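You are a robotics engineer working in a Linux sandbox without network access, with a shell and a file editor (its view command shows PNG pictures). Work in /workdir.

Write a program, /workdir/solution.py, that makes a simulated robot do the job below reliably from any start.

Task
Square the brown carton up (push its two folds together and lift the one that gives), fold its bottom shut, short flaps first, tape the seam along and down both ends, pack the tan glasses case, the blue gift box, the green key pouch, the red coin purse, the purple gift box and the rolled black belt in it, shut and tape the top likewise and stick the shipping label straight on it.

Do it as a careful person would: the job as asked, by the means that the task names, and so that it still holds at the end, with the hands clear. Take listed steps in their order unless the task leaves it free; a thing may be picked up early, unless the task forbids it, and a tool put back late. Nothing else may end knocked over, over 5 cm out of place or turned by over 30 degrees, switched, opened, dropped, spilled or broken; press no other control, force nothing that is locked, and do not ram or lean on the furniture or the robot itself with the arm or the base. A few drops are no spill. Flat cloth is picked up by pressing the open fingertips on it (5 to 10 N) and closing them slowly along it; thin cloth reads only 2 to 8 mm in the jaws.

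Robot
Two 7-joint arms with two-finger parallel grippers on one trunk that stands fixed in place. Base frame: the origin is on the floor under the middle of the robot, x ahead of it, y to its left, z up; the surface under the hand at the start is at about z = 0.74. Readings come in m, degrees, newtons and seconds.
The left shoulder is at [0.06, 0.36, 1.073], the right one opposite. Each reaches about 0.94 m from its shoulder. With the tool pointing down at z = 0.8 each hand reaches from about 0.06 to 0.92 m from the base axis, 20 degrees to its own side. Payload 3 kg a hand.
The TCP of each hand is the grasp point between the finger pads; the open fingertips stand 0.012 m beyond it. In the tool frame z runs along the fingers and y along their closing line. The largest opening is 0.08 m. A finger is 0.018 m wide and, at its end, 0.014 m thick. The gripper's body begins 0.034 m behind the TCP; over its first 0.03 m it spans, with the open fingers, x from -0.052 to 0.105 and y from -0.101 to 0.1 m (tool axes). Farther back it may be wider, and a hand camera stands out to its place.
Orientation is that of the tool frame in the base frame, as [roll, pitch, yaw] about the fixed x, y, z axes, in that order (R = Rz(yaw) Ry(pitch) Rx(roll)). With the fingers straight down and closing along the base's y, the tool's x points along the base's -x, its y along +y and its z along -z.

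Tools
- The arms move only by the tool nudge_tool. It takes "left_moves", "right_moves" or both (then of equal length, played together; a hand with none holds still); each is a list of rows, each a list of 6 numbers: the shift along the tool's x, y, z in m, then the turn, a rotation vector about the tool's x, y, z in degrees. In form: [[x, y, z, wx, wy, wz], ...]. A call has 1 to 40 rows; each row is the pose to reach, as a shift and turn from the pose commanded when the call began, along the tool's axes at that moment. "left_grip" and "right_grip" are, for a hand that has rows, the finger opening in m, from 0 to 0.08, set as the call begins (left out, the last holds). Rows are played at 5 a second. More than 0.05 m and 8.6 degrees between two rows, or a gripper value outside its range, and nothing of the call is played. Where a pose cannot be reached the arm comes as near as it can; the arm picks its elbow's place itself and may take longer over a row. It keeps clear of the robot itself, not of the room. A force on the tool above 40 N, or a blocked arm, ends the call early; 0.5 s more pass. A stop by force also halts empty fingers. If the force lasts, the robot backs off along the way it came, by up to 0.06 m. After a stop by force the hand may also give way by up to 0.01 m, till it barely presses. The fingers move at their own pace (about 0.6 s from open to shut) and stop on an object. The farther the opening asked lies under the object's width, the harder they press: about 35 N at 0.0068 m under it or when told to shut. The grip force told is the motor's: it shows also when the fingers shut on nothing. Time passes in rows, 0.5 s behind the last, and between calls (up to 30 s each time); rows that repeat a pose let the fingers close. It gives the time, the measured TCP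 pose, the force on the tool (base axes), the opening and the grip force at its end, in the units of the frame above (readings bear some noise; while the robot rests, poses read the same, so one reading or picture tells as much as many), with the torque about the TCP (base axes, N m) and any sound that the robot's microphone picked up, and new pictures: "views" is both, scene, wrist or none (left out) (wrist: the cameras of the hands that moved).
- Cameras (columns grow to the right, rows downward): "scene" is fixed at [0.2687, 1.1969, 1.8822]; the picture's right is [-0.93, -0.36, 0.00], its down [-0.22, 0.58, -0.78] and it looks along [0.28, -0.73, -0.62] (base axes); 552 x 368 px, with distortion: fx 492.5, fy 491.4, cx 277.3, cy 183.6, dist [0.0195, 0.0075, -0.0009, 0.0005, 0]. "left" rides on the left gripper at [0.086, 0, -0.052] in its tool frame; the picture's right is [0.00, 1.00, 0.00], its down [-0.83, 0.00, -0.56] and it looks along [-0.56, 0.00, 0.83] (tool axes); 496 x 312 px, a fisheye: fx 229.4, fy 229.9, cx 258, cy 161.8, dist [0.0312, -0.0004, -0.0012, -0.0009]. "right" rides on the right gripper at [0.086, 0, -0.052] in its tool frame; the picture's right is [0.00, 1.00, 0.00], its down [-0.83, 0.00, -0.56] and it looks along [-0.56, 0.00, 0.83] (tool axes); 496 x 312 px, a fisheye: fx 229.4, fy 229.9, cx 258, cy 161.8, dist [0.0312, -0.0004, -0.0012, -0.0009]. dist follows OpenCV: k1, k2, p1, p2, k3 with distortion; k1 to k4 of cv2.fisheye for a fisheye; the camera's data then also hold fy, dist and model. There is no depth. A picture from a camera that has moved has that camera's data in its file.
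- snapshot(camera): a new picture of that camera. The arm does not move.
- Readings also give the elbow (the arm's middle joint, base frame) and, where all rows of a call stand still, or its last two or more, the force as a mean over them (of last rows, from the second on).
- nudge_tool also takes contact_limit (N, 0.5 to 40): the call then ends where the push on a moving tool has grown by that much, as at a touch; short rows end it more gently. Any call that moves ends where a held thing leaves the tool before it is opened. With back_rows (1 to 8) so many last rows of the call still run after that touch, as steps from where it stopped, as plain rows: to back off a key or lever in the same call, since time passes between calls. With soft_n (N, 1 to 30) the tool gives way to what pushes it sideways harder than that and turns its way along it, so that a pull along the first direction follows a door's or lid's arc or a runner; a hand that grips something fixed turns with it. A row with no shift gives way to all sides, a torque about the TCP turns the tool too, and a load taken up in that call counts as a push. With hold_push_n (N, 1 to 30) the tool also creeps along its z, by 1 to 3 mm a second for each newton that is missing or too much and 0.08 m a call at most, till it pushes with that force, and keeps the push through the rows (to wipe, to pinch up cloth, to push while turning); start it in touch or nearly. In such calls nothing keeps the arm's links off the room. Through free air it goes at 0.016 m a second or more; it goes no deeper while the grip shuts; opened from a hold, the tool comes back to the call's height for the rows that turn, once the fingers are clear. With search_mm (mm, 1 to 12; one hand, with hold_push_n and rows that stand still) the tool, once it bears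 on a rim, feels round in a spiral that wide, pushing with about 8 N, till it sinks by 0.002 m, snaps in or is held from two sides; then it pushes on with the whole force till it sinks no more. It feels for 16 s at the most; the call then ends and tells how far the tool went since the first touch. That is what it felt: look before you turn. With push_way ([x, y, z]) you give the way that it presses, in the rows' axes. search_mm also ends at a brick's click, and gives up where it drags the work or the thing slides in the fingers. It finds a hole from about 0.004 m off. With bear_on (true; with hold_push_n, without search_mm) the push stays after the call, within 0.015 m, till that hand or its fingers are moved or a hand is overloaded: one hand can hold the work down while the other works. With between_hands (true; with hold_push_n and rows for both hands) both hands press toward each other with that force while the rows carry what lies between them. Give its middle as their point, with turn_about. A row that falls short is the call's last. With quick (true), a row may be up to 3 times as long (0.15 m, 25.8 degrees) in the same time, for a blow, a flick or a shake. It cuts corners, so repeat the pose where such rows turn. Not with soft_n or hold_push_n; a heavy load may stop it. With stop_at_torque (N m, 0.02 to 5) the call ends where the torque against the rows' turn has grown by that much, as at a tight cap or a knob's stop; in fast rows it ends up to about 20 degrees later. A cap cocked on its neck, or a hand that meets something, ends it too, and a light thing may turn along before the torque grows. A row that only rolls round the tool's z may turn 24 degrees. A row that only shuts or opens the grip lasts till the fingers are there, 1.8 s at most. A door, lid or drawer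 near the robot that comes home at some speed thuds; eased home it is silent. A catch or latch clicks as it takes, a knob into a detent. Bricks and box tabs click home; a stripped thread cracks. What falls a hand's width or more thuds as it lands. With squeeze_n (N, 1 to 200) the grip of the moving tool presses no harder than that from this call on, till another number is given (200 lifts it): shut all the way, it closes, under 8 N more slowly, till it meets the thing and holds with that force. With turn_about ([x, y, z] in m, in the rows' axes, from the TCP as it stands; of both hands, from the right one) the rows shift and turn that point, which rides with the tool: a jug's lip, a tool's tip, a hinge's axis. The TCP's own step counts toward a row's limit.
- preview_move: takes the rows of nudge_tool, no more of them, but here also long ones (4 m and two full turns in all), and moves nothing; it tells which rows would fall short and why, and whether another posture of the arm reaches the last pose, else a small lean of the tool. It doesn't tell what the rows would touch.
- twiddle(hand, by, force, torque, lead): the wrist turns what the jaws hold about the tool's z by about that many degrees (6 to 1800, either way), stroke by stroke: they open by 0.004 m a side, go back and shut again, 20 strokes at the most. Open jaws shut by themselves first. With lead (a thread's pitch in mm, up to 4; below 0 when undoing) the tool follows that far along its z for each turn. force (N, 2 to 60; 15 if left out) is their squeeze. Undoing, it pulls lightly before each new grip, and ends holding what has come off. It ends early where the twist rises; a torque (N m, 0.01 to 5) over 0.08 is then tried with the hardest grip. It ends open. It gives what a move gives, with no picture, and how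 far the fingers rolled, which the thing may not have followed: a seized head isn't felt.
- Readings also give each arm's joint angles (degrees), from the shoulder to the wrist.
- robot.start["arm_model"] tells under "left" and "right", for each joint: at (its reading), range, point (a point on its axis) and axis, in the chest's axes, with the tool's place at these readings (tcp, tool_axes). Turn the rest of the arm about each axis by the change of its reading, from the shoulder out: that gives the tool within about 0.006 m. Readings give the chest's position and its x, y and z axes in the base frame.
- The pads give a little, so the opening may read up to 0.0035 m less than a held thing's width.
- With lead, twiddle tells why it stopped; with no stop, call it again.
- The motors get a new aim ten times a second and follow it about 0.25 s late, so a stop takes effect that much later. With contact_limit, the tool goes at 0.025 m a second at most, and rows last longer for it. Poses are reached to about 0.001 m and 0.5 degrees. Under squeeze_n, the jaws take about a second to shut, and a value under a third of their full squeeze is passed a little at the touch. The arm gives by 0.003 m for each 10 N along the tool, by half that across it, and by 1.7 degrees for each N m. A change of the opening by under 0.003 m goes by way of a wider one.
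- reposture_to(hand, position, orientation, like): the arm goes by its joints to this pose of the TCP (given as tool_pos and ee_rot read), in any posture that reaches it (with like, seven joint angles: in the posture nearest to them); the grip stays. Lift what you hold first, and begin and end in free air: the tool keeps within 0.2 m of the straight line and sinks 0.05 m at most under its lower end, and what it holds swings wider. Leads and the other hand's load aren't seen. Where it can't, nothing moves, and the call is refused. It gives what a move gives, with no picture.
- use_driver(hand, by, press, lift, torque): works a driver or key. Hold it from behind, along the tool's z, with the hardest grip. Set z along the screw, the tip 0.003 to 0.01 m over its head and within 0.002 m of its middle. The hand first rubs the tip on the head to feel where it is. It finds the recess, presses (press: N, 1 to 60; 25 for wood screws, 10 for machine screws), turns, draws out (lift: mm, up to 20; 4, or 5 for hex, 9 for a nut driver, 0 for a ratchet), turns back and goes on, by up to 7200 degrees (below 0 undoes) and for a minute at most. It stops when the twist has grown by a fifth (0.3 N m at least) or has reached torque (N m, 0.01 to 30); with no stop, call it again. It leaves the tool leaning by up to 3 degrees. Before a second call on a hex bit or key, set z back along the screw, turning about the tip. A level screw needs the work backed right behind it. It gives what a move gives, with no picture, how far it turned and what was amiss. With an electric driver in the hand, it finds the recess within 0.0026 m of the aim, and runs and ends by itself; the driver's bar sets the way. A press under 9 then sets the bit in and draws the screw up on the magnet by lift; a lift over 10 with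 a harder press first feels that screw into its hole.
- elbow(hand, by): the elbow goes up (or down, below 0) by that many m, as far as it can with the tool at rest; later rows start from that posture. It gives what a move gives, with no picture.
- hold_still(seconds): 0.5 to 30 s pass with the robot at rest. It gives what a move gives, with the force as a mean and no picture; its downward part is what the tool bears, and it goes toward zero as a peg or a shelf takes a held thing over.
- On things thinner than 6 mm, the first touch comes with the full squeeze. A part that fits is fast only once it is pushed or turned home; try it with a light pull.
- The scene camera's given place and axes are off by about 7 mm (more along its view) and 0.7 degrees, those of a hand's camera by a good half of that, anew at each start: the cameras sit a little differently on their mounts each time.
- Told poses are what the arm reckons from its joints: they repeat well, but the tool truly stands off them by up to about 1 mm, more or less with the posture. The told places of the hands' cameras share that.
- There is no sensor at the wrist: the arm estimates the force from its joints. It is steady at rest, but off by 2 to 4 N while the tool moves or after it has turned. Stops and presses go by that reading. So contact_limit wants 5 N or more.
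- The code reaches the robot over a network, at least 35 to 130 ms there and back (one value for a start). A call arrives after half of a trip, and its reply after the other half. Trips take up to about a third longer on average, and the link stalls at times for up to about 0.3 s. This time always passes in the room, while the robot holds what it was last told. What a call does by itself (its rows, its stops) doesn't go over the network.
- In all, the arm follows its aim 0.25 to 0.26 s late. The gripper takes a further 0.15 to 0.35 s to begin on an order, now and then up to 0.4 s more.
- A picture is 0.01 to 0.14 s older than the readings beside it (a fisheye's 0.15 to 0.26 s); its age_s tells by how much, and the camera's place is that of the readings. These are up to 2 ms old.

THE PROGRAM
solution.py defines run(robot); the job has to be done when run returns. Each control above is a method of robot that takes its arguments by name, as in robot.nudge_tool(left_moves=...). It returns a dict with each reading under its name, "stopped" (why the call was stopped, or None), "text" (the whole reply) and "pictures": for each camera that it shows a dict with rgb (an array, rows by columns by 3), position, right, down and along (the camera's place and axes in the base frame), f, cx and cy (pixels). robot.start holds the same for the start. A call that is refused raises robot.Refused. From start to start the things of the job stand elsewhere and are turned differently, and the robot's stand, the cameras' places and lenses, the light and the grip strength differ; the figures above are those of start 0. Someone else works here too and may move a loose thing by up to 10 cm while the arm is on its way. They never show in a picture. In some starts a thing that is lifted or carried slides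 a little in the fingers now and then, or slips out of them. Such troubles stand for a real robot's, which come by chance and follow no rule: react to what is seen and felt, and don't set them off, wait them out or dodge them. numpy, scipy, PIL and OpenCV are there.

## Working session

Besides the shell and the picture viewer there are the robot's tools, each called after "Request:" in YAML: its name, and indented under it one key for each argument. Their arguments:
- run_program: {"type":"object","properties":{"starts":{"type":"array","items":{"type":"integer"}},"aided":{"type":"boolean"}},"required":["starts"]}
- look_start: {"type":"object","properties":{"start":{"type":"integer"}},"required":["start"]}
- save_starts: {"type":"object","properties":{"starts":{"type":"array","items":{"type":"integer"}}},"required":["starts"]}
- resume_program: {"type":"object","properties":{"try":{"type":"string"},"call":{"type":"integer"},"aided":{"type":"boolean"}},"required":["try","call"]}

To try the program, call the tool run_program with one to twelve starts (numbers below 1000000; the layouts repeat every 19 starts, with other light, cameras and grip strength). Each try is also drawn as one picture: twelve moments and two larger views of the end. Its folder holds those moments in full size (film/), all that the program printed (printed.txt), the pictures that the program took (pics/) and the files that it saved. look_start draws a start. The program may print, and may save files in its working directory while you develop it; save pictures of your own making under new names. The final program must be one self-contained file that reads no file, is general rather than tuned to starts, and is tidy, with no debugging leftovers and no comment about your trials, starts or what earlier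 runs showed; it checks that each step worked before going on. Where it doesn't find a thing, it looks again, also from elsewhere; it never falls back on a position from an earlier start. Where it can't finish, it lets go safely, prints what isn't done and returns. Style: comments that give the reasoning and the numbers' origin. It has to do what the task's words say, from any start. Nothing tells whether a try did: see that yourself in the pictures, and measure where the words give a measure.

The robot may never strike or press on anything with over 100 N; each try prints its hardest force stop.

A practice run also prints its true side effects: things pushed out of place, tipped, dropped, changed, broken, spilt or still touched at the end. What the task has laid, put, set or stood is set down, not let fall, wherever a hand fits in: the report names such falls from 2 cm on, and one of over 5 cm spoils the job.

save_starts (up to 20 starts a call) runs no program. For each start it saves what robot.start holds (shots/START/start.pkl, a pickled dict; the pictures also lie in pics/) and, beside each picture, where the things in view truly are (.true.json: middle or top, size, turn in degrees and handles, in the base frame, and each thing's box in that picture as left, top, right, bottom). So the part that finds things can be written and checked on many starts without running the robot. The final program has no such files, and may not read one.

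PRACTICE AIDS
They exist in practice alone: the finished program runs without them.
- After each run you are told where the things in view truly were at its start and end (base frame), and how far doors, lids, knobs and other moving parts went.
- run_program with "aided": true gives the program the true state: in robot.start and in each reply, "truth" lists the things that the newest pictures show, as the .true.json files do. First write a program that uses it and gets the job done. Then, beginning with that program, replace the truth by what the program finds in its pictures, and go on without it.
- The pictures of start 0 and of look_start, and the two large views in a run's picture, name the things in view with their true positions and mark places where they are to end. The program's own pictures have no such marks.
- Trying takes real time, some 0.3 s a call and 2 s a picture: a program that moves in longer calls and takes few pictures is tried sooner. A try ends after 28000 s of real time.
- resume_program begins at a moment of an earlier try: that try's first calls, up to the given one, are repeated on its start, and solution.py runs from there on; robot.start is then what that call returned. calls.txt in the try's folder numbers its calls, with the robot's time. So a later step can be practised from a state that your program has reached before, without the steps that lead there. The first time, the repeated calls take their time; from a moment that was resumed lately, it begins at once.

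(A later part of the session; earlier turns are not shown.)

```bash
cd /workdir && cat src/d_arms.py src/g_bench.py
```

```text
# ---------------------------------------------------------------------------- the arms

# The arm as robot.start["arm_model"] gives it, with all joints at zero. The elbow's lower limit
# is raised to 30 degrees, since the arm is fully stretched at 27.
JOINT_LIMITS = np.array([[-164, 164], [-99, 99], [-164, 164], [30, 174],
                         [-164, 164], [-33, 179], [-209, 119]], float)
SPARE = np.array([3, 3, 3, 3, 5, 6, 8])     # plans keep this far from the limits
WRIST_OFFSET, WRIST_TO_TCP = 0.088, 0.207
LINKS = np.array([[0, 0, 0], [0, 0, 0], [0, 0, 0], [0.0825, 0, 0.316],
                  [-0.0825, 0, 0.384], [0, 0, 0], [-WRIST_OFFSET, 0, 0]])
ARM_RADIUS = 0.058
SHOULDER = {hand: np.array([0.06, 0.36 * SIDE[hand], 1.073]) for hand in HANDS}
# Each hand rests ahead of its shoulder, above the tallest the carton ever stands (0.272 m).
PARK = {hand: pose((0.56, 0.38 * SIDE[hand], 1.08), DOWN) for hand in HANDS}
PARK_JOINTS = np.array([0, -8, 0, 127, 0, 62, 0], float)


def forward(hand, joints):
    """The tool's pose, and the place and axis of each joint."""
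    place, rotation, places, axes = SHOULDER[hand], np.eye(3), [], []
    for index, angle in enumerate(np.radians(joints)):
        place = place + rotation @ LINKS[index]
        axis = Y if index % 2 else -SIDE[hand] * Z
        places.append(place)
        axes.append(rotation @ axis)
        rotation = rotation @ cv2.Rodrigues(axis * angle)[0]
    return pose(place + WRIST_TO_TCP * rotation[:, 2], rotation), np.array(places), np.array(axes)


def follow(hand, joints, path):
    """The joints along a path, by least joint motion as the robot does it; None if out of reach."""
    postures = []
    for goal in subdivide([forward(hand, joints)[0]] + list(path), 0.04, 8):
        for _ in range(15):
            tool, places, axes = forward(hand, joints)
            miss = np.r_[goal[:3, 3] - tool[:3, 3], 0.3 * turn_vector(goal[:3, :3] @ tool[:3, :3].T)]
            if abs(miss).max() < 3e-4:
                break
            jacobian = np.vstack([np.cross(axes, tool[:3, 3] - places).T, 0.3 * axes.T])
            change = jacobian.T @ np.linalg.solve(jacobian @ jacobian.T + 1e-4 * np.eye(6), miss)
            joints = np.clip(joints + np.degrees(change), JOINT_LIMITS[:, 0] + SPARE, JOINT_LIMITS[:, 1] - SPARE)
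        else:
            return None
        postures.append(joints)
    return postures


def subdivide(path, step, turn):
    """The poses after the first one, with more put in so that none is farther than step and turn."""
    poses = []
    for a, b in zip(path, path[1:]):
        count = steps_needed(a, b, step, turn)
        poses += [between(a, b, (i + 1) / count) for i in range(count)]
    return poses


def lean_and_twist(hand, tool, wrist_turn):
    """A tool's rotation as a twist about the vertical from DOWN, followed by a lean.

    Of the twists that differ by full turns, it is the one that suits this turn of the wrist's joints.
    """
    lean = unit(np.cross(-Z, tool[:3, 2])) * np.arccos(np.clip(-tool[2, 2], -1, 1))
    upright = cv2.Rodrigues(-lean)[0] @ tool[:3, :3] @ DOWN
    ahead = tool[:3, 3] - SHOULDER[hand]
    expected = np.degrees(np.arctan2(ahead[1], ahead[0])) + SIDE[hand] * wrist_turn
    return lean, expected + wrap(np.degrees(np.arctan2(upright[1, 0], upright[0, 0])) - expected)


def swing(hand, joints, start, goal, count=8):
    """A straight way to the goal on which the wrist turns round the side that its range allows."""
    lean0, twist0 = lean_and_twist(hand, start, joints[6] + 0.8 * joints[4])
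    # The last joint's range is lopsided; the flatter the hand, the more the forearm's turn makes up for that.
    lean1, twist1 = lean_and_twist(hand, goal, JOINT_LIMITS[6].mean() * abs(goal[2, 2]))
    return [pose(start[:3, 3] * (1 - s) + goal[:3, 3] * s,
                 cv2.Rodrigues(lean0 * (1 - s) + lean1 * s)[0] @ rot(Z, twist0 * (1 - s) + twist1 * s) @ DOWN)
            for s in np.linspace(0, 1, count + 1)[1:]]


def from_park(hand, path):
    """The joints along a path that is begun from the resting pose; None if out of reach."""
    arrival = follow(hand, PARK_JOINTS, swing(hand, PARK_JOINTS, PARK[hand], path[0]))
    return arrival and follow(hand, arrival[-1], path)


def hand_points(opening):
    """Points on the gripper's surface in the tool frame, measured in pictures of the other hand."""
    half = opening / 2
    fingers = [(x, side * y, z) for side in (1, -1) for x in (-FINGER_HALF_WIDTH, 0, FINGER_HALF_WIDTH)
               for y, z in ((half, TIP), (half + FINGER_THICKNESS, TIP), (half, -0.004),
                            (half + FINGER_THICKNESS, -0.004), (half + 0.025, -0.020))]
    body = product((-0.02, 0.02), np.linspace(-0.1, 0.1, 13), (-0.034, -0.1))
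    housing = product((-0.053,), (-0.025, 0, 0.025), (-0.045, -0.08))
    camera = [(x, y, z) for y in (-0.016, 0.016) for x, z in ((0.06, -0.05), (0.105, -0.047), (0.115, -0.064))]
    wrist = [(x, y, -0.13) for x, y in disc(0, 0, 0.044)[::2]]
    return np.array([*fingers, *body, *housing, *camera, *wrist])


def arm_points(hand, joints):
    """Middles of balls of ARM_RADIUS that fill the wrist and the near half of the forearm.

    The forearm holds the wrist from one side, and so bulges toward the robot's middle.
    """
    _, places, axes = forward(hand, joints)
    return np.array([places[6]] + [places[5] + share * (places[3] - places[5]) - SIDE[hand] * bulge * axes[5]
                                   for share, bulge in ((0, 0), (0, 0.075), (0.2, 0.055), (0.4, 0.045), (0.55, 0))])


class Slipped(Trouble):
    """What a hand held has left its fingers."""


class OutOfReach(Trouble):
    """An arm did not get to a pose."""


class Arms:
    """Moves the hands to poses in the base frame, and keeps the newest readings."""

    def __init__(self, robot):
        self.robot, self.reply = robot, robot.start
        self.aim = {hand: self.tool(hand) for hand in HANDS}
        self.sounds = ""        # what was heard since this was last emptied
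        self.trail = []         # the rows since the hands were last in free air, with the fingers' openings

    def tool(self, hand):
        turn = Rotation.from_euler("xyz", self.reply[f"{hand}_ee_rot"], degrees=True)
        return pose(self.reply[f"{hand}_tool_pos"], turn.as_matrix())

    def joints(self, hand):
        return np.array(self.reply[f"{hand}_joint angles"], float)

    def force(self, hand):
        return np.array(self.reply.get(f"{hand}_mean force", self.reply[f"{hand}_wrist_force"]), float)

    def opening(self, hand):
        return self.reply[f"{hand}_grip_width"]

    def move(self, paths, step=0.04, turn=7, grip=None, rest=0, **options):
        """Take each hand through its poses, the hands in step; rest is a count of still rows at the end.

        Gives True if a contact_limit ended the move. Any other stop raises Trouble.
        """
        paths = {hand: [self.aim[hand]] + (path if isinstance(path, list) else [path])
                 for hand, path in paths.items()}
        rows = []
        for index in range(max(map(len, paths.values())) - 1):
            legs = {hand: (path + [path[-1]] * (index + 1))[index:index + 2] for hand, path in paths.items()}
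            count = max(steps_needed(a, b, step, turn) for a, b in legs.values())
            rows += [{hand: between(a, b, (i + 1) / count) for hand, (a, b) in legs.items()} for i in range(count)]
        rows += rows[-1:] * rest
        if grip is not None:
            options.update({f"{hand}_grip": float(grip) for hand in paths})
        return any(self.play(rows[first:first + 40], options) for first in range(0, len(rows), 40))

    def land(self, goals):
        """Straight to poses that bear on something; the last 8 mm go slowly, as a quick touch peaks above 40 N."""
        paths = {}
        for hand, goal in goals.items():
            length = max(apart(self.aim[hand], goal)[0], 0.008)
            paths[hand] = [between(goal, self.aim[hand], left / length) for left in sweep(0.008, 0, 0.002)]
        self.move(paths, step=0.015)

    def play(self, rows, options):
        """One call of nudge_tool, whose rows count from the pose that was last commanded."""
        moves = {}
        for hand in rows[0]:
            steps = [inverse(self.aim[hand]) @ row[hand] for row in rows]
            moves[f"{hand}_moves"] = [np.r_[s[:3, 3], np.degrees(turn_vector(s[:3, :3]))].tolist() for s in steps]
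        before = {hand: self.aim[hand] for hand in rows[0]}
        openings = {f"{hand}_grip": min(self.opening(hand), 0.08) for hand in before if f"{hand}_grip" in options}
        self.reply = self.robot.nudge_tool(**moves, **options)
        self.sounds += str(self.reply.get("heard") or "")
        stopped, short = self.reply["stopped"], "out of reach" in self.reply["text"]
        for hand in rows[0]:
            self.aim[hand] = self.tool(hand) if stopped or short else rows[-1][hand]
        came_to = np.argmin([sum(offset(row[hand], self.aim[hand]) for hand in row) for row in rows])
        self.trail.append(([before] + rows[:came_to], openings))
        if stopped and "left the tool" in stopped:
            raise Slipped("the load slipped out of the fingers")
        if short:
            raise OutOfReach("a hand could not reach its pose")
        if stopped and "changed by as much" not in stopped:
            raise Trouble(f"a move was stopped: {stopped}")
        return bool(stopped)

    def retrace(self):
        """Go back the way the hands came, which is known to be free."""
        for rows, openings in self.trail[::-1]:
            with suppress(Trouble):
                self.move({hand: [row[hand] for row in rows[::-1]] for hand in rows[0]}, **openings)
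        self.trail = []

    def grip(self, hand, opening, squeeze=200):
        """Set the fingers and wait for them; gives the opening that they come to."""
        self.move({hand: self.aim[hand]}, grip=opening, squeeze_n=squeeze)
        return self.opening(hand)

    def wait(self, seconds):
        for part in np.diff(sweep(0, seconds, 30)):
            self.reply = self.robot.hold_still(seconds=float(part))

    def settle(self, hand):
        """In free air a hand is where it is aimed; this clears what a stop under load left unsure."""
        self.aim[hand], self.trail = self.tool(hand), []

    def straighten(self, hand):
        """Bring an arm by its joints to the resting posture, which all plans begin with."""
        if abs(self.joints(hand) - PARK_JOINTS).max() > 12:
            self.reply = self.robot.reposture_to(hand=hand, position=PARK[hand][:3, 3].tolist(),
                                                 orientation=[180, 0, 180], like=PARK_JOINTS.tolist())
            self.settle(hand)


# ---------------------------------------------------------------------------- looking and travelling

def viewpoint(x, y, yaw, z=1.08):
    return pose((x, y, z), rot(Z, yaw) @ rot(Y, -8) @ DOWN)


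# Pairs of poses for the left and the right hand. The first three cover the table, and with their
# different turns they calibrate the cameras; the others serve if something is not found.
SURVEY = [(viewpoint(0.55, 0.50, 0), viewpoint(0.55, -0.06, 0)),
          (viewpoint(0.55, 0.14, 0), viewpoint(0.55, -0.42, 0)),
          (viewpoint(0.72, 0.33, -100), viewpoint(0.72, -0.24, 100)),
          (viewpoint(0.68, 0.30, 60, 1.12), viewpoint(0.68, -0.20, -60, 1.12)),
          (viewpoint(0.72, 0.58, -45, 1.12), viewpoint(0.72, -0.48, 45, 1.12))]
SHAPES = {GUN: GUN_SHAPE, LABEL: LABEL_SHAPE, **{name: item.shape for name, item in ITEMS.items()}}
# The share of its outline that must meet an edge: a thing in plain view has 0.8 to 1, a wrong match about 0.4.
FOUND, CLEAR = 0.55, 0.75
MOVED_AT_MOST = 0.13        # someone else may move a thing by 0.1 m


class Load(NamedTuple):
    """What a hand carries: where it was gripped, the opening that frees it, its corners in the tool frame."""
    name: str
    hand: str
    taken_at: np.ndarray
    opening: float
    corners: np.ndarray


class Bench:
    """Knows where the things on the table are, and takes the hands past them."""

    def __init__(self, robot):
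        self.arms = Arms(robot)
        self.mounts = {hand: np.zeros(6) for hand in HANDS}
        self.places = {}
        self.carton_shape, self.carton_solid = FLAT_SHAPE, FLAT_SOLID
        self.bare, self.leaflet = None, []
        self.load = None

    def shape(self, name):
        return self.carton_shape if name == CARTON else SHAPES[name]

    def obstacles(self, *absent):
        carton = [(self.carton_solid, self.places[CARTON])] if CARTON in self.places else []
        return self.leaflet + things(self.places, [name for name in SOLIDS if name not in absent]) + carton

    def route(self, hand, goal, load):
        """Up, across and down, as low as the things allow, so that a load has not far to fall."""
        start, points = self.arms.aim[hand], np.vstack([hand_points(0.08), *load])
        obstacles = self.obstacles(self.load and self.load.name)

        def raised(tool, room):     # an empty hand has no need to be so low
            lowest = apply(tool, points)[:, 2].min() if len(load) else tool[2, 3] - 0.06
            return shift(z=max(0, TABLE + room - lowest)) @ tool

        for room in np.arange(0.021, 0.56, 0.03):
            ends = [raised(tool, room) for tool in (start, goal)]
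            way = [ends[0]] + [raised(tool, room) for tool in swing(hand, self.arms.joints(hand), *ends)]
            passed = swept(subdivide(way, 0.02, 10), points)
            if passed[:, 2].min() > TABLE + 0.015 and clearance(passed, obstacles) > 0.018:
                break
        return way + [goal]

    def travel(self, goals, load=(), step=0.048, turn=8.4, **options):
        """Through free air to these poses; load holds points of what is carried, in the tool frame."""
        def go():       # two still rows at the end, since pictures are up to 0.26 s old
            routes = {hand: self.route(hand, goal, load) for hand, goal in goals.items()}
            self.arms.move(routes, step, turn, rest=2, **options)

        try:
            go()
        except OutOfReach:      # an arm is wound up from its last work
            for hand in goals:
                self.arms.straighten(hand)
            go()
        for hand in goals:
            self.arms.settle(hand)

    def park(self, *hands):
        away = {hand: PARK[hand] for hand in hands if offset(self.arms.aim[hand], PARK[hand], 0.01) > 0.03}
        if away:
            self.travel(away, grip=0.08)
        for hand in hands:
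            self.arms.straighten(hand)

    def look(self, *hands):
        return [View(self.arms.robot.snapshot(camera=hand)["pictures"][hand], hand,
                     self.arms.tool(hand), self.arms.opening(hand), self.mounts, self.load) for hand in hands]

    def find(self, name, views, near=None, raised=0.0):
        """(support, pose) of the best match for a thing, anywhere or near a pose; support 0 if there is none.

        An item that lies on other things, raised above the table by about so much, may be tilted too.
        """
        if name in ITEMS:
            yaws = [0] if ITEMS[name].round else np.arange(-90, 90, 15)
        elif near is not None:
            yaws = yaw_of(near) + np.arange(-36, 37, 6)
        else:
            yaws = np.arange(-180, 180, 8) if name == GUN else np.arange(-90, 90, 5)
        if near is None:
            allowed = self.bare if raised else True
        else:
            allowed = np.hypot(MAP_X[:, None] - near[0, 3], MAP_Y - near[1, 3]) < MOVED_AT_MOST
        shape, reaches = self.shape(name), (16, 8, 4, 2) if name == CARTON or raised else (8, 4, 2)
        best, tried = (0, None), []
        for score, coarse in search(views, shape, yaws, allowed, name in ITEMS and not raised, raised):
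            if score > 0.25 and best[0] < CLEAR and all(offset(coarse, other, 0.001) > 0.025 for other in tried):
                tried.append(coarse)
                (place,), (support,) = fit(views, [(shape, coarse)], reaches, tilting=raised > 0)
                if support > best[0] and place[2, 2] > cos(50):     # tilted farther, it is in another attitude
                    best = support, place
        return best

    def overview(self):
        """Ever more views of the whole table."""
        views = []
        for count, poses in enumerate(SURVEY, 1):
            self.travel(dict(zip(HANDS, poses)), grip=0.08)
            views += self.look(*HANDS)
            if count >= 3:
                yield views

    def survey(self, names):
        """Look over the whole table for these things, from more places until all are seen clearly."""
        for views in self.overview():
            found = {name: self.find(name, views, None if name in ITEMS else self.places.get(name)) for name in names}
            if not self.places:     # the first look, before which the cameras' mounts are not known
                seen = {name: (self.shape(name), place) for name, (support, place) in found.items() if support}
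                if seen:
                    fit(views, seen.values(), (12, 5, 2), calibrate=True)
                found = {name: self.find(name, views) for name in names}
            if all(support > CLEAR for support, _ in found.values()):
                break
        missing = [name for name in names if found[name][0] < FOUND]
        if missing:
            raise Trouble("not seen on the table: " + ", ".join(missing))
        self.places.update({name: place for name, (_, place) in found.items()})
        return views

    def map_table(self, views):
        """An item may be put where the table is seen, or only hidden by one of the known things."""
        covered = np.zeros((len(MAP_X), len(MAP_Y)), np.uint8)
        for solid, place in self.obstacles():
            cv2.fillConvexPoly(covered, cv2.convexHull(np.column_stack(cells(apply(place, solid.rim))[::-1])), 1)
        beside, behind = (cv2.dilate(covered, np.ones((size, size))) > 0 for size in (5, 21))
        seen = patches((colour_map(views, ["table"])[0] > 0.5) | beside)
        table = seen == seen[cells(self.places[CARTON][:3, 3])]     # the floor has nearly the same colour
        rows, columns = np.flatnonzero(table.sum(1) > 150), np.flatnonzero(table.sum(0) > 40)
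        top = np.zeros_like(table)
        top[rows[0] + 3:, columns[0] + 5:columns[-1] - 5] = True    # 12 to 20 mm off the edges
        self.bare = top & ((seen > 0) | behind)
        self.bare[rows[0]:] |= beside[rows[0]:]

    def find_leaflet(self, views):
        """Of all that lies along the back of the table only the leaflet is tall. It is the one wide white thing."""
        white = patches((colour_map(views, ["white", "grey"])[0] > 0.5) & ~self.bare & (MAP_X > 0.88)[:, None])
        for rows, columns in (np.nonzero(white == patch) for patch in set(white[-1]) - {0}):
            if np.ptp(MAP_Y[columns]) > 0.33:
                self.leaflet = [tent_card(np.column_stack([MAP_X[rows], MAP_Y[columns], np.full(len(rows), TABLE)]))]

    def locate(self, name, views):
        """Update a thing's place from close views. Gives how far it was off, or None if it is not seen."""
        known, shape = self.places[name], self.shape(name)
        (place,), (support,) = fit(views, [(shape, known)], (12, 5, 2))
        if support < CLEAR:
            support, place = max((support, place), self.find(name, views, known), key=lambda option: option[0])
        if support < FOUND:
            return None
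        if name in ITEMS and ITEMS[name].round:
            place[:3, :3] = known[:3, :3]
        self.places[name] = place
        return offset(place, known, 0.001)

    def visit(self, name, viewpoints, **options):
        """Look at a thing from poses that are given in its frame, until they see it where it is thought to be."""
        for _ in range(4):
            self.travel({hand: self.places[name] @ tool for hand, tool in viewpoints.items()}, **options)
            off = self.locate(name, self.look(*viewpoints))
            if off is None:
                self.survey([name])
            elif off < 0.04:
                return
        raise Trouble(f"the {name} is not seen clearly")

    def over_carton(self):
        """Both hands look down on the carton from its two sides, so that all its outline is in view."""
        height = max(0.30, (self.carton_solid.centres + self.carton_solid.halves)[:, 2].max() + 0.14)
        square = inverse(self.places[CARTON]) @ level(*self.places[CARTON][:2, 3], 0)
        return {hand: square @ pose((-0.03, 0.19 * SIDE[hand], height), rot(Z, -80 * SIDE[hand]) @ DOWN)
                for hand in HANDS}

    def watch_carton(self):
        self.visit(CARTON, self.over_carton(), grip=0.08)
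```

```bash
cd /workdir && sed -n 1,430p src/h_job.py
```

```text
# ---------------------------------------------------------------------------- the job

TRIES = 8               # of one step, before the job is given up
FLAT, SQUARE = 2, 88    # the angle between the carton's walls as it comes, and as it rests when squared
TAPE_LEG = 0.044        # down the end walls: as long as can be without the two strips meeting


class Spot(NamedTuple):
    """Where along the seam an item is set down, how high above the floor, and where its near side is pushed to."""
    y: float
    level: float
    push_to: float = 0.0


# The three low items go to the ends, so that the short flaps can be bent down over them; the others
# make a stack of 86 mm in the middle, where the floor is one board lower.
PACKING = {BLUE: Spot(0.022, -BOARD, 0.060), PURSE: Spot(-0.022, -BOARD, -0.066), GREEN: Spot(-0.022, -BOARD, -0.029),
           CASE: Spot(0.009, -BOARD), PURPLE: Spot(0.004, 0.028), BELT: Spot(0.0, 0.056)}


def both(frame, tool, values):
    """For each hand the path of tool(hand, value) in a frame."""
    return {hand: [frame @ tool(hand, value) for value in values] for hand in HANDS}


class Job(Bench):
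    """The steps. Each begins with a look, so that it can be tried again after a trouble."""

    def __init__(self, robot):
        super().__init__(robot)
        self.station = None
        self.walls = FLAT           # the angle between the carton's walls; None while it is not known
        self.middle, self.short, self.long = ON_FLAPS, 0, 0
        self.wedging = set()        # the items that would not slide
        self.droop = 0              # by how much the gun has turned in the fingers
        self.strip_cut = False      # a seam is taped, but the gun is not yet back
        self.lost = None            # the load that has left the fingers and is still to be found
        self.gun_home = None        # where the gun was first gripped for this seam, and so has to go back to

    def expect(self, place, short, long):
        """The carton now stands about here, with its upper flaps at these angles."""
        self.places[CARTON], self.short, self.long = place, short, long
        self.carton_shape, self.carton_solid = standing(self.middle, short, long)

    def short_creases(self):
        return self.places[CARTON] @ level(0, 0, 90, self.middle + SHORT_CREASE)

    def long_creases(self):
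        return self.places[CARTON] @ shift(z=self.middle + LONG_CREASE)

    def press(self, hand, poses, way, force):
        """Go on through the poses until the push back along way has grown by force; gives the last one's index."""
        self.arms.move({hand: self.arms.aim[hand]})
        free = self.arms.force(hand)
        for index, tool in enumerate(poses):
            self.arms.move({hand: tool}, step=0.002, rest=2)
            if (self.arms.force(hand) - free) @ way > force:
                return index
        raise Trouble("the hand felt nothing where it was to press")

    # ---- making room

    def look_around(self):
        views = self.survey([CARTON, GUN, LABEL, *ATTITUDES])
        self.map_table(views)
        self.find_leaflet(views)
        self.station = plan_station(self.places)

    def reserved(self):
        """The room for the open carton and for turning it."""
        return [(standing(ON_BOTTOM, SPREAD, SPREAD)[1], packing_place(self.station))] + [
            (TURNING_ROOM, between(place(self.station), self.station, 0.5)) for place in (across, packing_place)]

    def approach(self, name, hold):
        """Come above an item and look at it; False if it is not where the plan was made for."""
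        self.park(*HANDS)
        self.travel({hold.hand: self.places[name] @ hold.tool @ APPROACH}, grip=0.08)
        off = self.locate(name, self.look(hold.hand))
        if off is None:
            self.survey([name])
        return off is not None and off < 0.012 and hold.works(self.places[name], self.obstacles(name))

    def pick(self, name, hold):
        """From above the item: grip it and lift it a little."""
        hand, item, tool = hold.hand, ITEMS[name], self.places[name] @ hold.tool
        self.arms.move({hand: tool @ shift(z=-0.04)}, grip=hold.opening)
        if self.arms.move({hand: tool}, contact_limit=10):
            raise Trouble(f"the hand met something on its way to the {name}")
        width = self.arms.grip(hand, 0, squeeze=25)
        if abs(width - hold.width) > 0.005:
            self.arms.grip(hand, hold.opening)
            raise Trouble(f"the fingers shut to {width:.3f} m on the {name}")
        box = prism(rectangle(-item.length / 2, item.length / 2, -item.width / 2, item.width / 2), 0, item.height)
        self.load = Load(name, hand, tool, hold.opening, apply(inverse(hold.tool), box))
        self.arms.move({hand: [shift(z=0.01) @ tool, UP @ tool]})

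    def put_down(self, hand, tool, opening):
        """Lower the load until it touches, for it may have slid in the fingers, and let go."""
        self.arms.move({hand: tool}, step=0.01, contact_limit=7)
        self.arms.grip(hand, opening)
        self.load, self.arms.trail = None, []

    def put_back(self):
        """Return the load to where it was taken from, gently enough for the heavy tape gun."""
        if self.load.name == GUN:
            self.gun_has_slid(*self.look("right"))
        name, hand, tool, opening, corners = self.load
        self.travel({hand: shift(z=0.11) @ tool}, corners, 0.025, 6)
        self.arms.move({hand: shift(z=0.026) @ tool}, step=0.012)     # at the very fingertips it hangs that much lower
        self.put_down(hand, tool, opening)
        if name == GUN:
            self.places[GUN] = self.gun_home @ inverse(GUN_GRIP)
        self.arms.move({hand: UP @ tool})

    def carry(self, name, hold, goal):
        hand, end = hold.hand, goal @ hold.tool
        self.pick(name, hold)
        self.travel({hand: end @ APPROACH}, self.load.corners)
        self.arms.move({hand: shift(z=0.02) @ end})
        self.put_down(hand, end, hold.opening)
        self.places[name] = goal

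    def slide(self, name, hold, goal):
        hand, start, end = hold.hand, self.places[name] @ hold.tool, goal @ hold.tool
        self.arms.move({hand: shift(z=0.006) @ start}, step=0.02, grip=hold.opening, rest=2)
        self.press(hand, [shift(z=-depth) @ start for depth in np.arange(0, 0.008, 0.001)], Z, 5)
        end[2, 3] = self.arms.aim[hand][2, 3]
        self.wedging.add(name)      # unless it gets there without a stop
        if not self.arms.move({hand: end}, step=0.01, contact_limit=25):
            self.wedging.remove(name)
        self.places[name] = shift(*(self.arms.aim[hand] - start)[:2, 3]) @ self.places[name]

    def draw_off(self, name, hold, goal):
        """Slide an item away from what it leans on, so slowly that the fingertips can follow its top down."""
        hand, (start, end) = hold.hand, (shift(z=0.015) @ place @ hold.tool for place in (self.places[name], goal))
        self.arms.move({hand: start}, step=0.02, grip=hold.opening, rest=2)
        self.arms.move({hand: [start] * 10 + [between(start, end, share) for share in np.linspace(0, 1, 30)]},
                       hold_push_n=7, push_way=(-start[2, :3]).tolist())
        self.arms.settle(hand)
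        self.places[name] = flattened(goal)

    def shift_item(self, name, hold, goal):
        if self.approach(name, hold):
            way = self.carry if hold.width else self.draw_off if self.is_raised(name) else self.slide
            way(name, hold, goal)
            self.arms.move({hold.hand: self.arms.aim[hold.hand] @ APPROACH}, rest=2)
            self.arms.grip(hold.hand, 0.08)
            if not self.lost and self.locate(name, self.look(hold.hand)) is None:
                self.survey([name])

    def free_item(self, name, reserved, is_free):
        """Move the item, and neighbours that are in its way, until is_free(); False if that fails."""
        for _ in range(7):
            if is_free():
                return True
            plan = plan_next_shift(name, self.places, self.obstacles, reserved, self.bare, self.wedging)
            if plan is None:
                return False
            self.shift_item(*plan)
        return is_free()

    def clear(self, rooms):
        """Move all items out of these rooms."""
        for name in ITEMS:
            if name in self.places and not self.free_item(
                    name, self.reserved() + rooms, lambda: gap(SOLIDS[name], self.places[name], rooms) > 0.004):
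                raise Trouble(f"the {name} is in the way and cannot be moved")

    def make_room(self):
        """Slide the flat carton to where the fingers fit beside both of its folds."""
        way = plan_drag(self.places)
        self.clear([(SQUARING_ROOM, way[-1]), (TURNING_ROOM, self.station)] + [(FLAT_SOLID, place) for place in way])
        planned_from = self.places[CARTON]
        self.watch_carton()
        start = self.places[CARTON]
        if apart(start, planned_from)[0] > 0.01:
            raise Trouble("the carton has been moved")
        self.travel({hand: start @ pressing_flat(hand, -0.06) for hand in HANDS})
        # 2.5 mm into the card give about 6 N a hand; the pads hold on it better than it does on the table.
        self.arms.land({hand: start @ pressing_flat(hand, 0.0025) for hand in HANDS})
        self.arms.move({hand: [place @ pressing_flat(hand, 0.0025) for place in way] for hand in HANDS})
        self.arms.move(both(way[-1], pressing_flat, [-0.06]))
        self.places[CARTON] = way[-1]
        self.watch_carton()
        if offset(self.places[CARTON], way[-1]) > 0.016:
            raise Trouble("the carton did not slide along")
        # What lies behind or beside the station can be reached more easily now than past the open carton.
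        for name in ATTITUDES:
            if abs(self.places[name][1, 3] - self.station[1, 3]) < 0.3:
                self.free_item(name, self.reserved() + [(SQUARING_ROOM, self.places[CARTON])], lambda: packing_hold(
                    name, self.places[name], self.obstacles(name)[:-1] + self.reserved()[:1]))

    # ---- erecting the carton

    def square_up(self):
        self.watch_carton()
        flat, arms = self.places[CARTON], self.arms

        def at_folds(*stages):      # a stage is the walls' angle and how far each hand aims into its fold
            return {"left": [flat @ pushing_left_fold(*stage) for stage in stages],
                    "right": [flat @ lifting_right_fold(*stage) for stage in stages]}

        first = max(self.walls - 2, FLAT)       # aimed low, the fingertip does not miss a half-open fold
        beside = {hand: path[0] for hand, path in at_folds((first, -0.009)).items()}
        self.travel({hand: UP @ tool for hand, tool in beside.items()}, grip=0.08)
        arms.grip("left", 0.04)
        arms.land(beside)
        free = self.squeeze()
        arms.move(at_folds((first, 0.004)), step=0.005)
        if first == FLAT:
            # The arms give 1 mm for each newton. Once it is lifted a little, the right fold gives at 10 to 20 N.
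            arms.move(at_folds((8, 0.004), (8, 0.015)), step=0.005, rest=3)
            arms.move(at_folds((14, 0.01), (20, 0.007), (25, 0.006), (30, 0.005)), step=0.008, rest=2)
            if not 2 < self.squeeze() - free < 19:      # still flat, it would be 13 mm wider and take 25 N
                arms.move(at_folds((FLAT, 0.004), (FLAT, -0.009)), step=0.008)
                arms.trail = []
                raise Trouble("the carton's fold did not give")
            first = 30
        arms.trail, self.walls = [], None       # from here the way out leads up, not back under the folds
        self.carton_shape, self.carton_solid = lying(SQUARE)
        arms.move(at_folds(*[(angle, np.interp(angle, [30, 60], [0.005, 0.002]))
                             for angle in sweep(first + 2, SQUARE, 2.5)]))
        self.set_walls(flat)
        self.see_walls()
        if self.walls < SQUARE - 6:
            raise Trouble(f"the carton's walls sprang back to {self.walls} degrees")

    def set_walls(self, place):
        """A crease keeps two thirds of its bend, so the walls go on to nearly their limit of 135 degrees."""
        arms, depths = self.arms, np.arange(0.004, 0.0095, 0.001)
        arms.move({"right": place @ bending_walls(90, 0.003)}, step=0.003)
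        # Once the left hand is gone, only friction under the fingertip and on the table holds the walls up.
        depth = depths[self.press("right", [place @ bending_walls(90, depth) for depth in depths], Z, 4)]
        arms.move({"left": [shift(0, 0.02, 0.06) @ arms.aim["left"], shift(0, 0.18, 0.22) @ arms.aim["left"]]})
        arms.move({"right": [place @ bending_walls(angle, np.interp(angle, [100, 120], [depth, 0.003]))
                             for angle in sweep(90, 131, 3)]})
        arms.wait(55)
        arms.move({"right": [place @ bending_walls(angle, 0.001) for angle in sweep(128, SQUARE, 3)]})
        arms.move({"right": shift(z=0.05) @ arms.aim["right"]}, step=0.01)

    def see_walls(self):
        """See that the walls stand square, or else at which angle their outline fits best."""
        self.travel({hand: self.places[CARTON] @ tool for hand, tool in self.over_carton().items()}, grip=0.08)
        views, walls = self.look(*HANDS), SQUARE
        if self.locate(CARTON, views) is None:
            found = {}
            for angle in range(10, 100, 2):
                self.carton_shape = tube_shape(angle)
                found[angle] = self.find(CARTON, views, self.places[CARTON])
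            walls = max(found, key=lambda angle: found[angle][0])
        self.walls, (self.carton_shape, self.carton_solid) = walls, lying(walls)

    def stand_up(self):
        """Clamp the tube by its short walls and stand it on its top flaps at the station."""
        self.watch_carton()
        start, end = self.places[CARTON] @ shift(z=FLANK), level(*across(self.station)[:2, 3], 0, TABLE + ON_FLAPS)

        def clamp(hand, room):      # high on the walls and rolled, to keep the gripper above the gun
            return clamping(hand, END + room, 0.05, -55)

        self.travel({hand: start @ clamp(hand, 0.03) for hand in HANDS}, grip=0.035)
        self.clamp(both(start, clamp, [-0.0035]))
        height = TABLE + np.hypot(FLAP_END, FLANK) + 0.008
        turning = [pose(np.r_[between(start, end, s)[:2, 3], height], between(start, end, s)[:3, :3] @ rot(Y, 90 * s))
                   for s in np.linspace(0, 1, 14)]
        end = end @ pose(rotation=rot(Y, 90))
        self.arms.move({hand: [frame @ clamp(hand, -0.0035) for frame in turning + [shift(z=0.008) @ end]]
                        for hand in HANDS}, step=0.02)
        self.arms.move(both(end, clamp, [-0.0035]), step=0.004)
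        self.arms.move(both(end, clamp, [0.035]), step=0.01)
        self.expect(across(self.station), 0, 0)

    def squeeze(self):
        """The force with which the hands are pushed apart."""
        return (self.arms.force("left") - self.arms.force("right"))[1] / 2

    def clamp(self, paths):
        """Close both hands on the carton and make sure that it is between them."""
        free = self.squeeze()
        self.arms.move(paths, step=0.01, rest=2)
        if self.squeeze() - free < 2.5:
            raise Trouble("the carton is not between the hands")

    def fold_short_flaps(self, angle, seconds):
        """Bend the short flaps so far and so long that they stay level, else the long ones jam on them.

        A flap that is held for t seconds keeps about 0.52 + 0.028 ln t of its bend.
        """
        self.watch_carton()
        creases, first = self.short_creases(), self.short - 15
        self.travel({hand: UP @ creases @ folding_short(hand, first) for hand in HANDS}, grip=0.08)
        self.arms.move(both(creases, folding_short, sweep(first, 90, 8)), step=0.02)
        self.arms.move(both(creases, folding_short, sweep(90, angle, 5)), contact_limit=20)
        self.arms.wait(seconds)
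        self.arms.move(both(creases, folding_short, sweep(angle - 10, 40, 10)))
        self.expect(self.places[CARTON], None, self.long)

    def turn_carton(self, hand, on_flap_at, angle, goal):
        """Take a flap, at this angle, between the fingers and slide the carton to the goal."""
        self.watch_carton()
        start = self.places[CARTON]
        self.park(OTHER[hand])
        self.travel({hand: start @ on_flap_at(angle) @ shift(z=-0.06)}, grip=0.05)
        self.arms.move({hand: start @ on_flap_at(angle)})
        if not 0.001 < self.arms.grip(hand, 0, squeeze=15) < 0.007:
            raise Trouble("the fingers missed the flap")
        self.arms.move({hand: [start @ on_flap_at(a) for a in sweep(angle, 0, 8)]
                        + [between(start, goal, s) @ on_flap_at(0) for s in np.linspace(0, 1, 16)]})
        self.arms.grip(hand, 0.05)
        self.arms.move({hand: UP @ self.arms.aim[hand]})
        self.places[CARTON] = goal

    def turn_for_taping(self):
        def near_long_flap(angle):
            crease = pose((0, BOARD / 2 - FLANK, self.middle + LONG_CREASE), rot(X, -angle))
            return crease @ pose((0, 0, FLAP - 0.013), rot(Z, 180) @ DOWN)

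        self.turn_carton("right", near_long_flap, self.long, self.station)
        self.expect(self.station, None, (self.long, 0.4 * self.long))       # the held flap springs partly back

    def fold_long_flaps(self):
        """Fold both; they spring back to about 48 degrees, and the left hand then holds them shut."""
        self.watch_carton()
        creases = self.long_creases()
        self.travel({hand: UP @ creases @ folding_long(hand, -48) for hand in HANDS}, grip=0.08)
        self.arms.move(both(creases, folding_long, sweep(-48, 0, 12)), step=0.02)
        if self.arms.move(both(creases, folding_long, sweep(0, 88, 5)), contact_limit=22):
            raise Trouble("the long flaps jam")
        self.arms.wait(10)
        self.arms.move(both(creases, folding_long, sweep(80, 20, 10)))
        self.expect(self.places[CARTON], None, 50)

    # ---- taping

    def fetch_gun(self):
        self.visit(GUN, {"right": pose((0, 0, 0.22), DOWN)}, grip=0.08)
        tool = self.places[GUN] @ GUN_GRIP
        self.arms.move({"right": tool @ shift(z=-0.04)}, grip=0.045)
        if self.arms.move({"right": tool}, contact_limit=10):
            raise Trouble("the hand met something on its way to the tape gun")
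        # A push on the roller pries the jaws open, unless a finger is braced against the roll.
        # That is about 3 mm away; to be sure of it the fingers slide on, and push the gun along.
        self.arms.grip("right", GUN_HANDLE_WIDTH + 0.002)
        self.arms.move({"right": tool @ shift(-0.012)}, step=0.003)
        if abs(self.arms.grip("right", 0) - GUN_HANDLE_WIDTH) > 0.004:
            self.arms.grip("right", 0.045)
            raise Trouble("the fingers missed the tape gun's handle")
        if self.gun_home is None:
            self.gun_home = tool @ shift(-0.003)
        self.load = Load(GUN, "right", self.gun_home, 0.045, GUN_LOAD)

    def gun_has_slid(self, view):
        """Whether the handle's end, 123 mm behind the grip, has come into view; the load is noted as it now is."""
        handle = np.linspace((0, 0, -0.014), (0.085, 0, -0.014), 50)
        share = view.share(["red"], apply(self.arms.tool("right"), handle))
        slid = 0.123 - 0.085 * share if share < 0.95 else 0
        self.load = self.load._replace(taken_at=self.gun_home @ shift(slid), corners=GUN_LOAD - slid * X)
        return slid > 0

    def handle_distance(self, view):
        """How far the held gun's handle is from the hand camera, by how wide it looks."""
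        camera, shares = pose(view.camera()[:3, 3], self.arms.tool("right")[:3, :3]), []
        for x in np.linspace(-0.010, 0.002, 7):     # lines across the handle, 80 mm long and 38 mm from the camera
            redness, _, brightness = view.tones_along(camera, (x, -0.04, 0.038), (x, 0.04, 0.038)).T
            lit = brightness > -2                   # where the handle nearly touches the lens it is black
            red = ~lit | (redness > np.percentile(redness[lit], 90) - 0.45)     # card is 0.6 less red
            stretch = np.cumsum(~red)               # only the middle stretch counts: the red purse may lie beside it
            shares.append(np.mean(red & (stretch == stretch[len(red) // 2])))
        return 0.038 * GUN_HANDLE_WIDTH / (0.08 * np.median(shares))

    def bring_to_station(self):
        """Slide the carton back if it has been dragged off the place where the gun reaches both ends."""
        self.watch_carton()
        if offset(self.places[CARTON], self.station) > 0.025:
            start, end = (place @ shift(z=self.middle) for place in (self.places[CARTON], self.station))
            self.park(*HANDS)
            self.travel({hand: start @ clamping_low(hand, 0.022) for hand in HANDS}, grip=0.07)
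            self.clamp(both(start, clamping_low, [-0.004]))
            self.arms.move(both(end, clamping_low, [-0.004, 0.022]), step=0.01, turn=3)
            self.places[CARTON] = self.station
            self.park(*HANDS)
            self.watch_carton()

    def raise_gun(self):
        """Stand the gun up a gun's length to the right of the carton, and bring it to the far wall.

        While it is level its weight nearly turns it between the pads, so it is carried gently, and only just
        above the items. If it has turned all the same it is gripped anew, and if it turns again that is allowed for.
        """
        lying_flat, top = self.handle_distance(*self.look("right")), self.long_creases()
        low = TABLE + 0.06 - top[2, 3]
        self.arms.move({"right": shift(z=0.05) @ self.arms.aim["right"]}, step=0.007)
        self.travel({"right": top @ shift(y=-0.38) @ taping(ON_WALL + 0.016, low, 0)}, GUN_LOAD, 0.016, 5)
        self.roll((ON_WALL + 0.016, low, 1), (ON_WALL + 0.013, -TAPE_LEG, 1), step=0.04)
        view, = self.look("right")
        if self.gun_has_slid(view):
            raise Trouble("the tape gun has slid in the fingers")
        # The lines are 82 mm from the grip. A gun that has held firm reads 0 to 2.6 degrees.
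        droop = np.degrees((lying_flat - self.handle_distance(view)) / 0.082) - 1
        limit, self.droop = 12 if self.droop else 2.5, droop if 2.5 < abs(droop) < 12 else 0
        if abs(droop) > limit:
            raise Trouble("the tape gun has turned in the fingers")

    def gun_at(self, x, z, lean):
        return self.long_creases() @ taping(x, z, lean) @ pose(rotation=rot(Y, -self.droop))

    def roll(self, *places, step=0.004):
        self.arms.move({"right": [self.gun_at(*place) for place in places]}, step=step, turn=5)

    def tape_far_wall(self):
        self.arms.sounds = ""
        # Arm and carton give about 13 mm before the tape's end takes; a softer try leaves no mark.
        for x in ON_WALL - np.arange(0.013, 0.026, 0.003):
            self.roll((x + 0.012, -TAPE_LEG, 1), step=0.01)
            self.roll((x, -TAPE_LEG, 1), (x, -0.028, 1))
            if "rip" in self.arms.sounds:
                break
        else:
            raise Trouble("no tape came off the roll on the far wall")
        self.roll((x - 0.002, -0.025, 1), (x - 0.003, -0.004, 1))

    def tape_seam(self):
        # Round both edges the roller stays clear of the card, where it would catch; the tape wraps by itself.
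        self.roll((ON_WALL, 0, 1), (END + 0.011, 0.008, 1), (END + 0.005, 0.016, 1),
                  (END - 0.004, 0.02, 1), (END - 0.014, 0.021, 0))
        heights = np.arange(0.018, 0.002, -0.001)
        z = heights[self.press("right", [self.gun_at(END - 0.014, height, 0) for height in heights], Z, 5)]
        self.roll((0.04, z, 0), step=0.008)
        self.expect(self.places[CARTON], None, None)
        self.change_hold()
```

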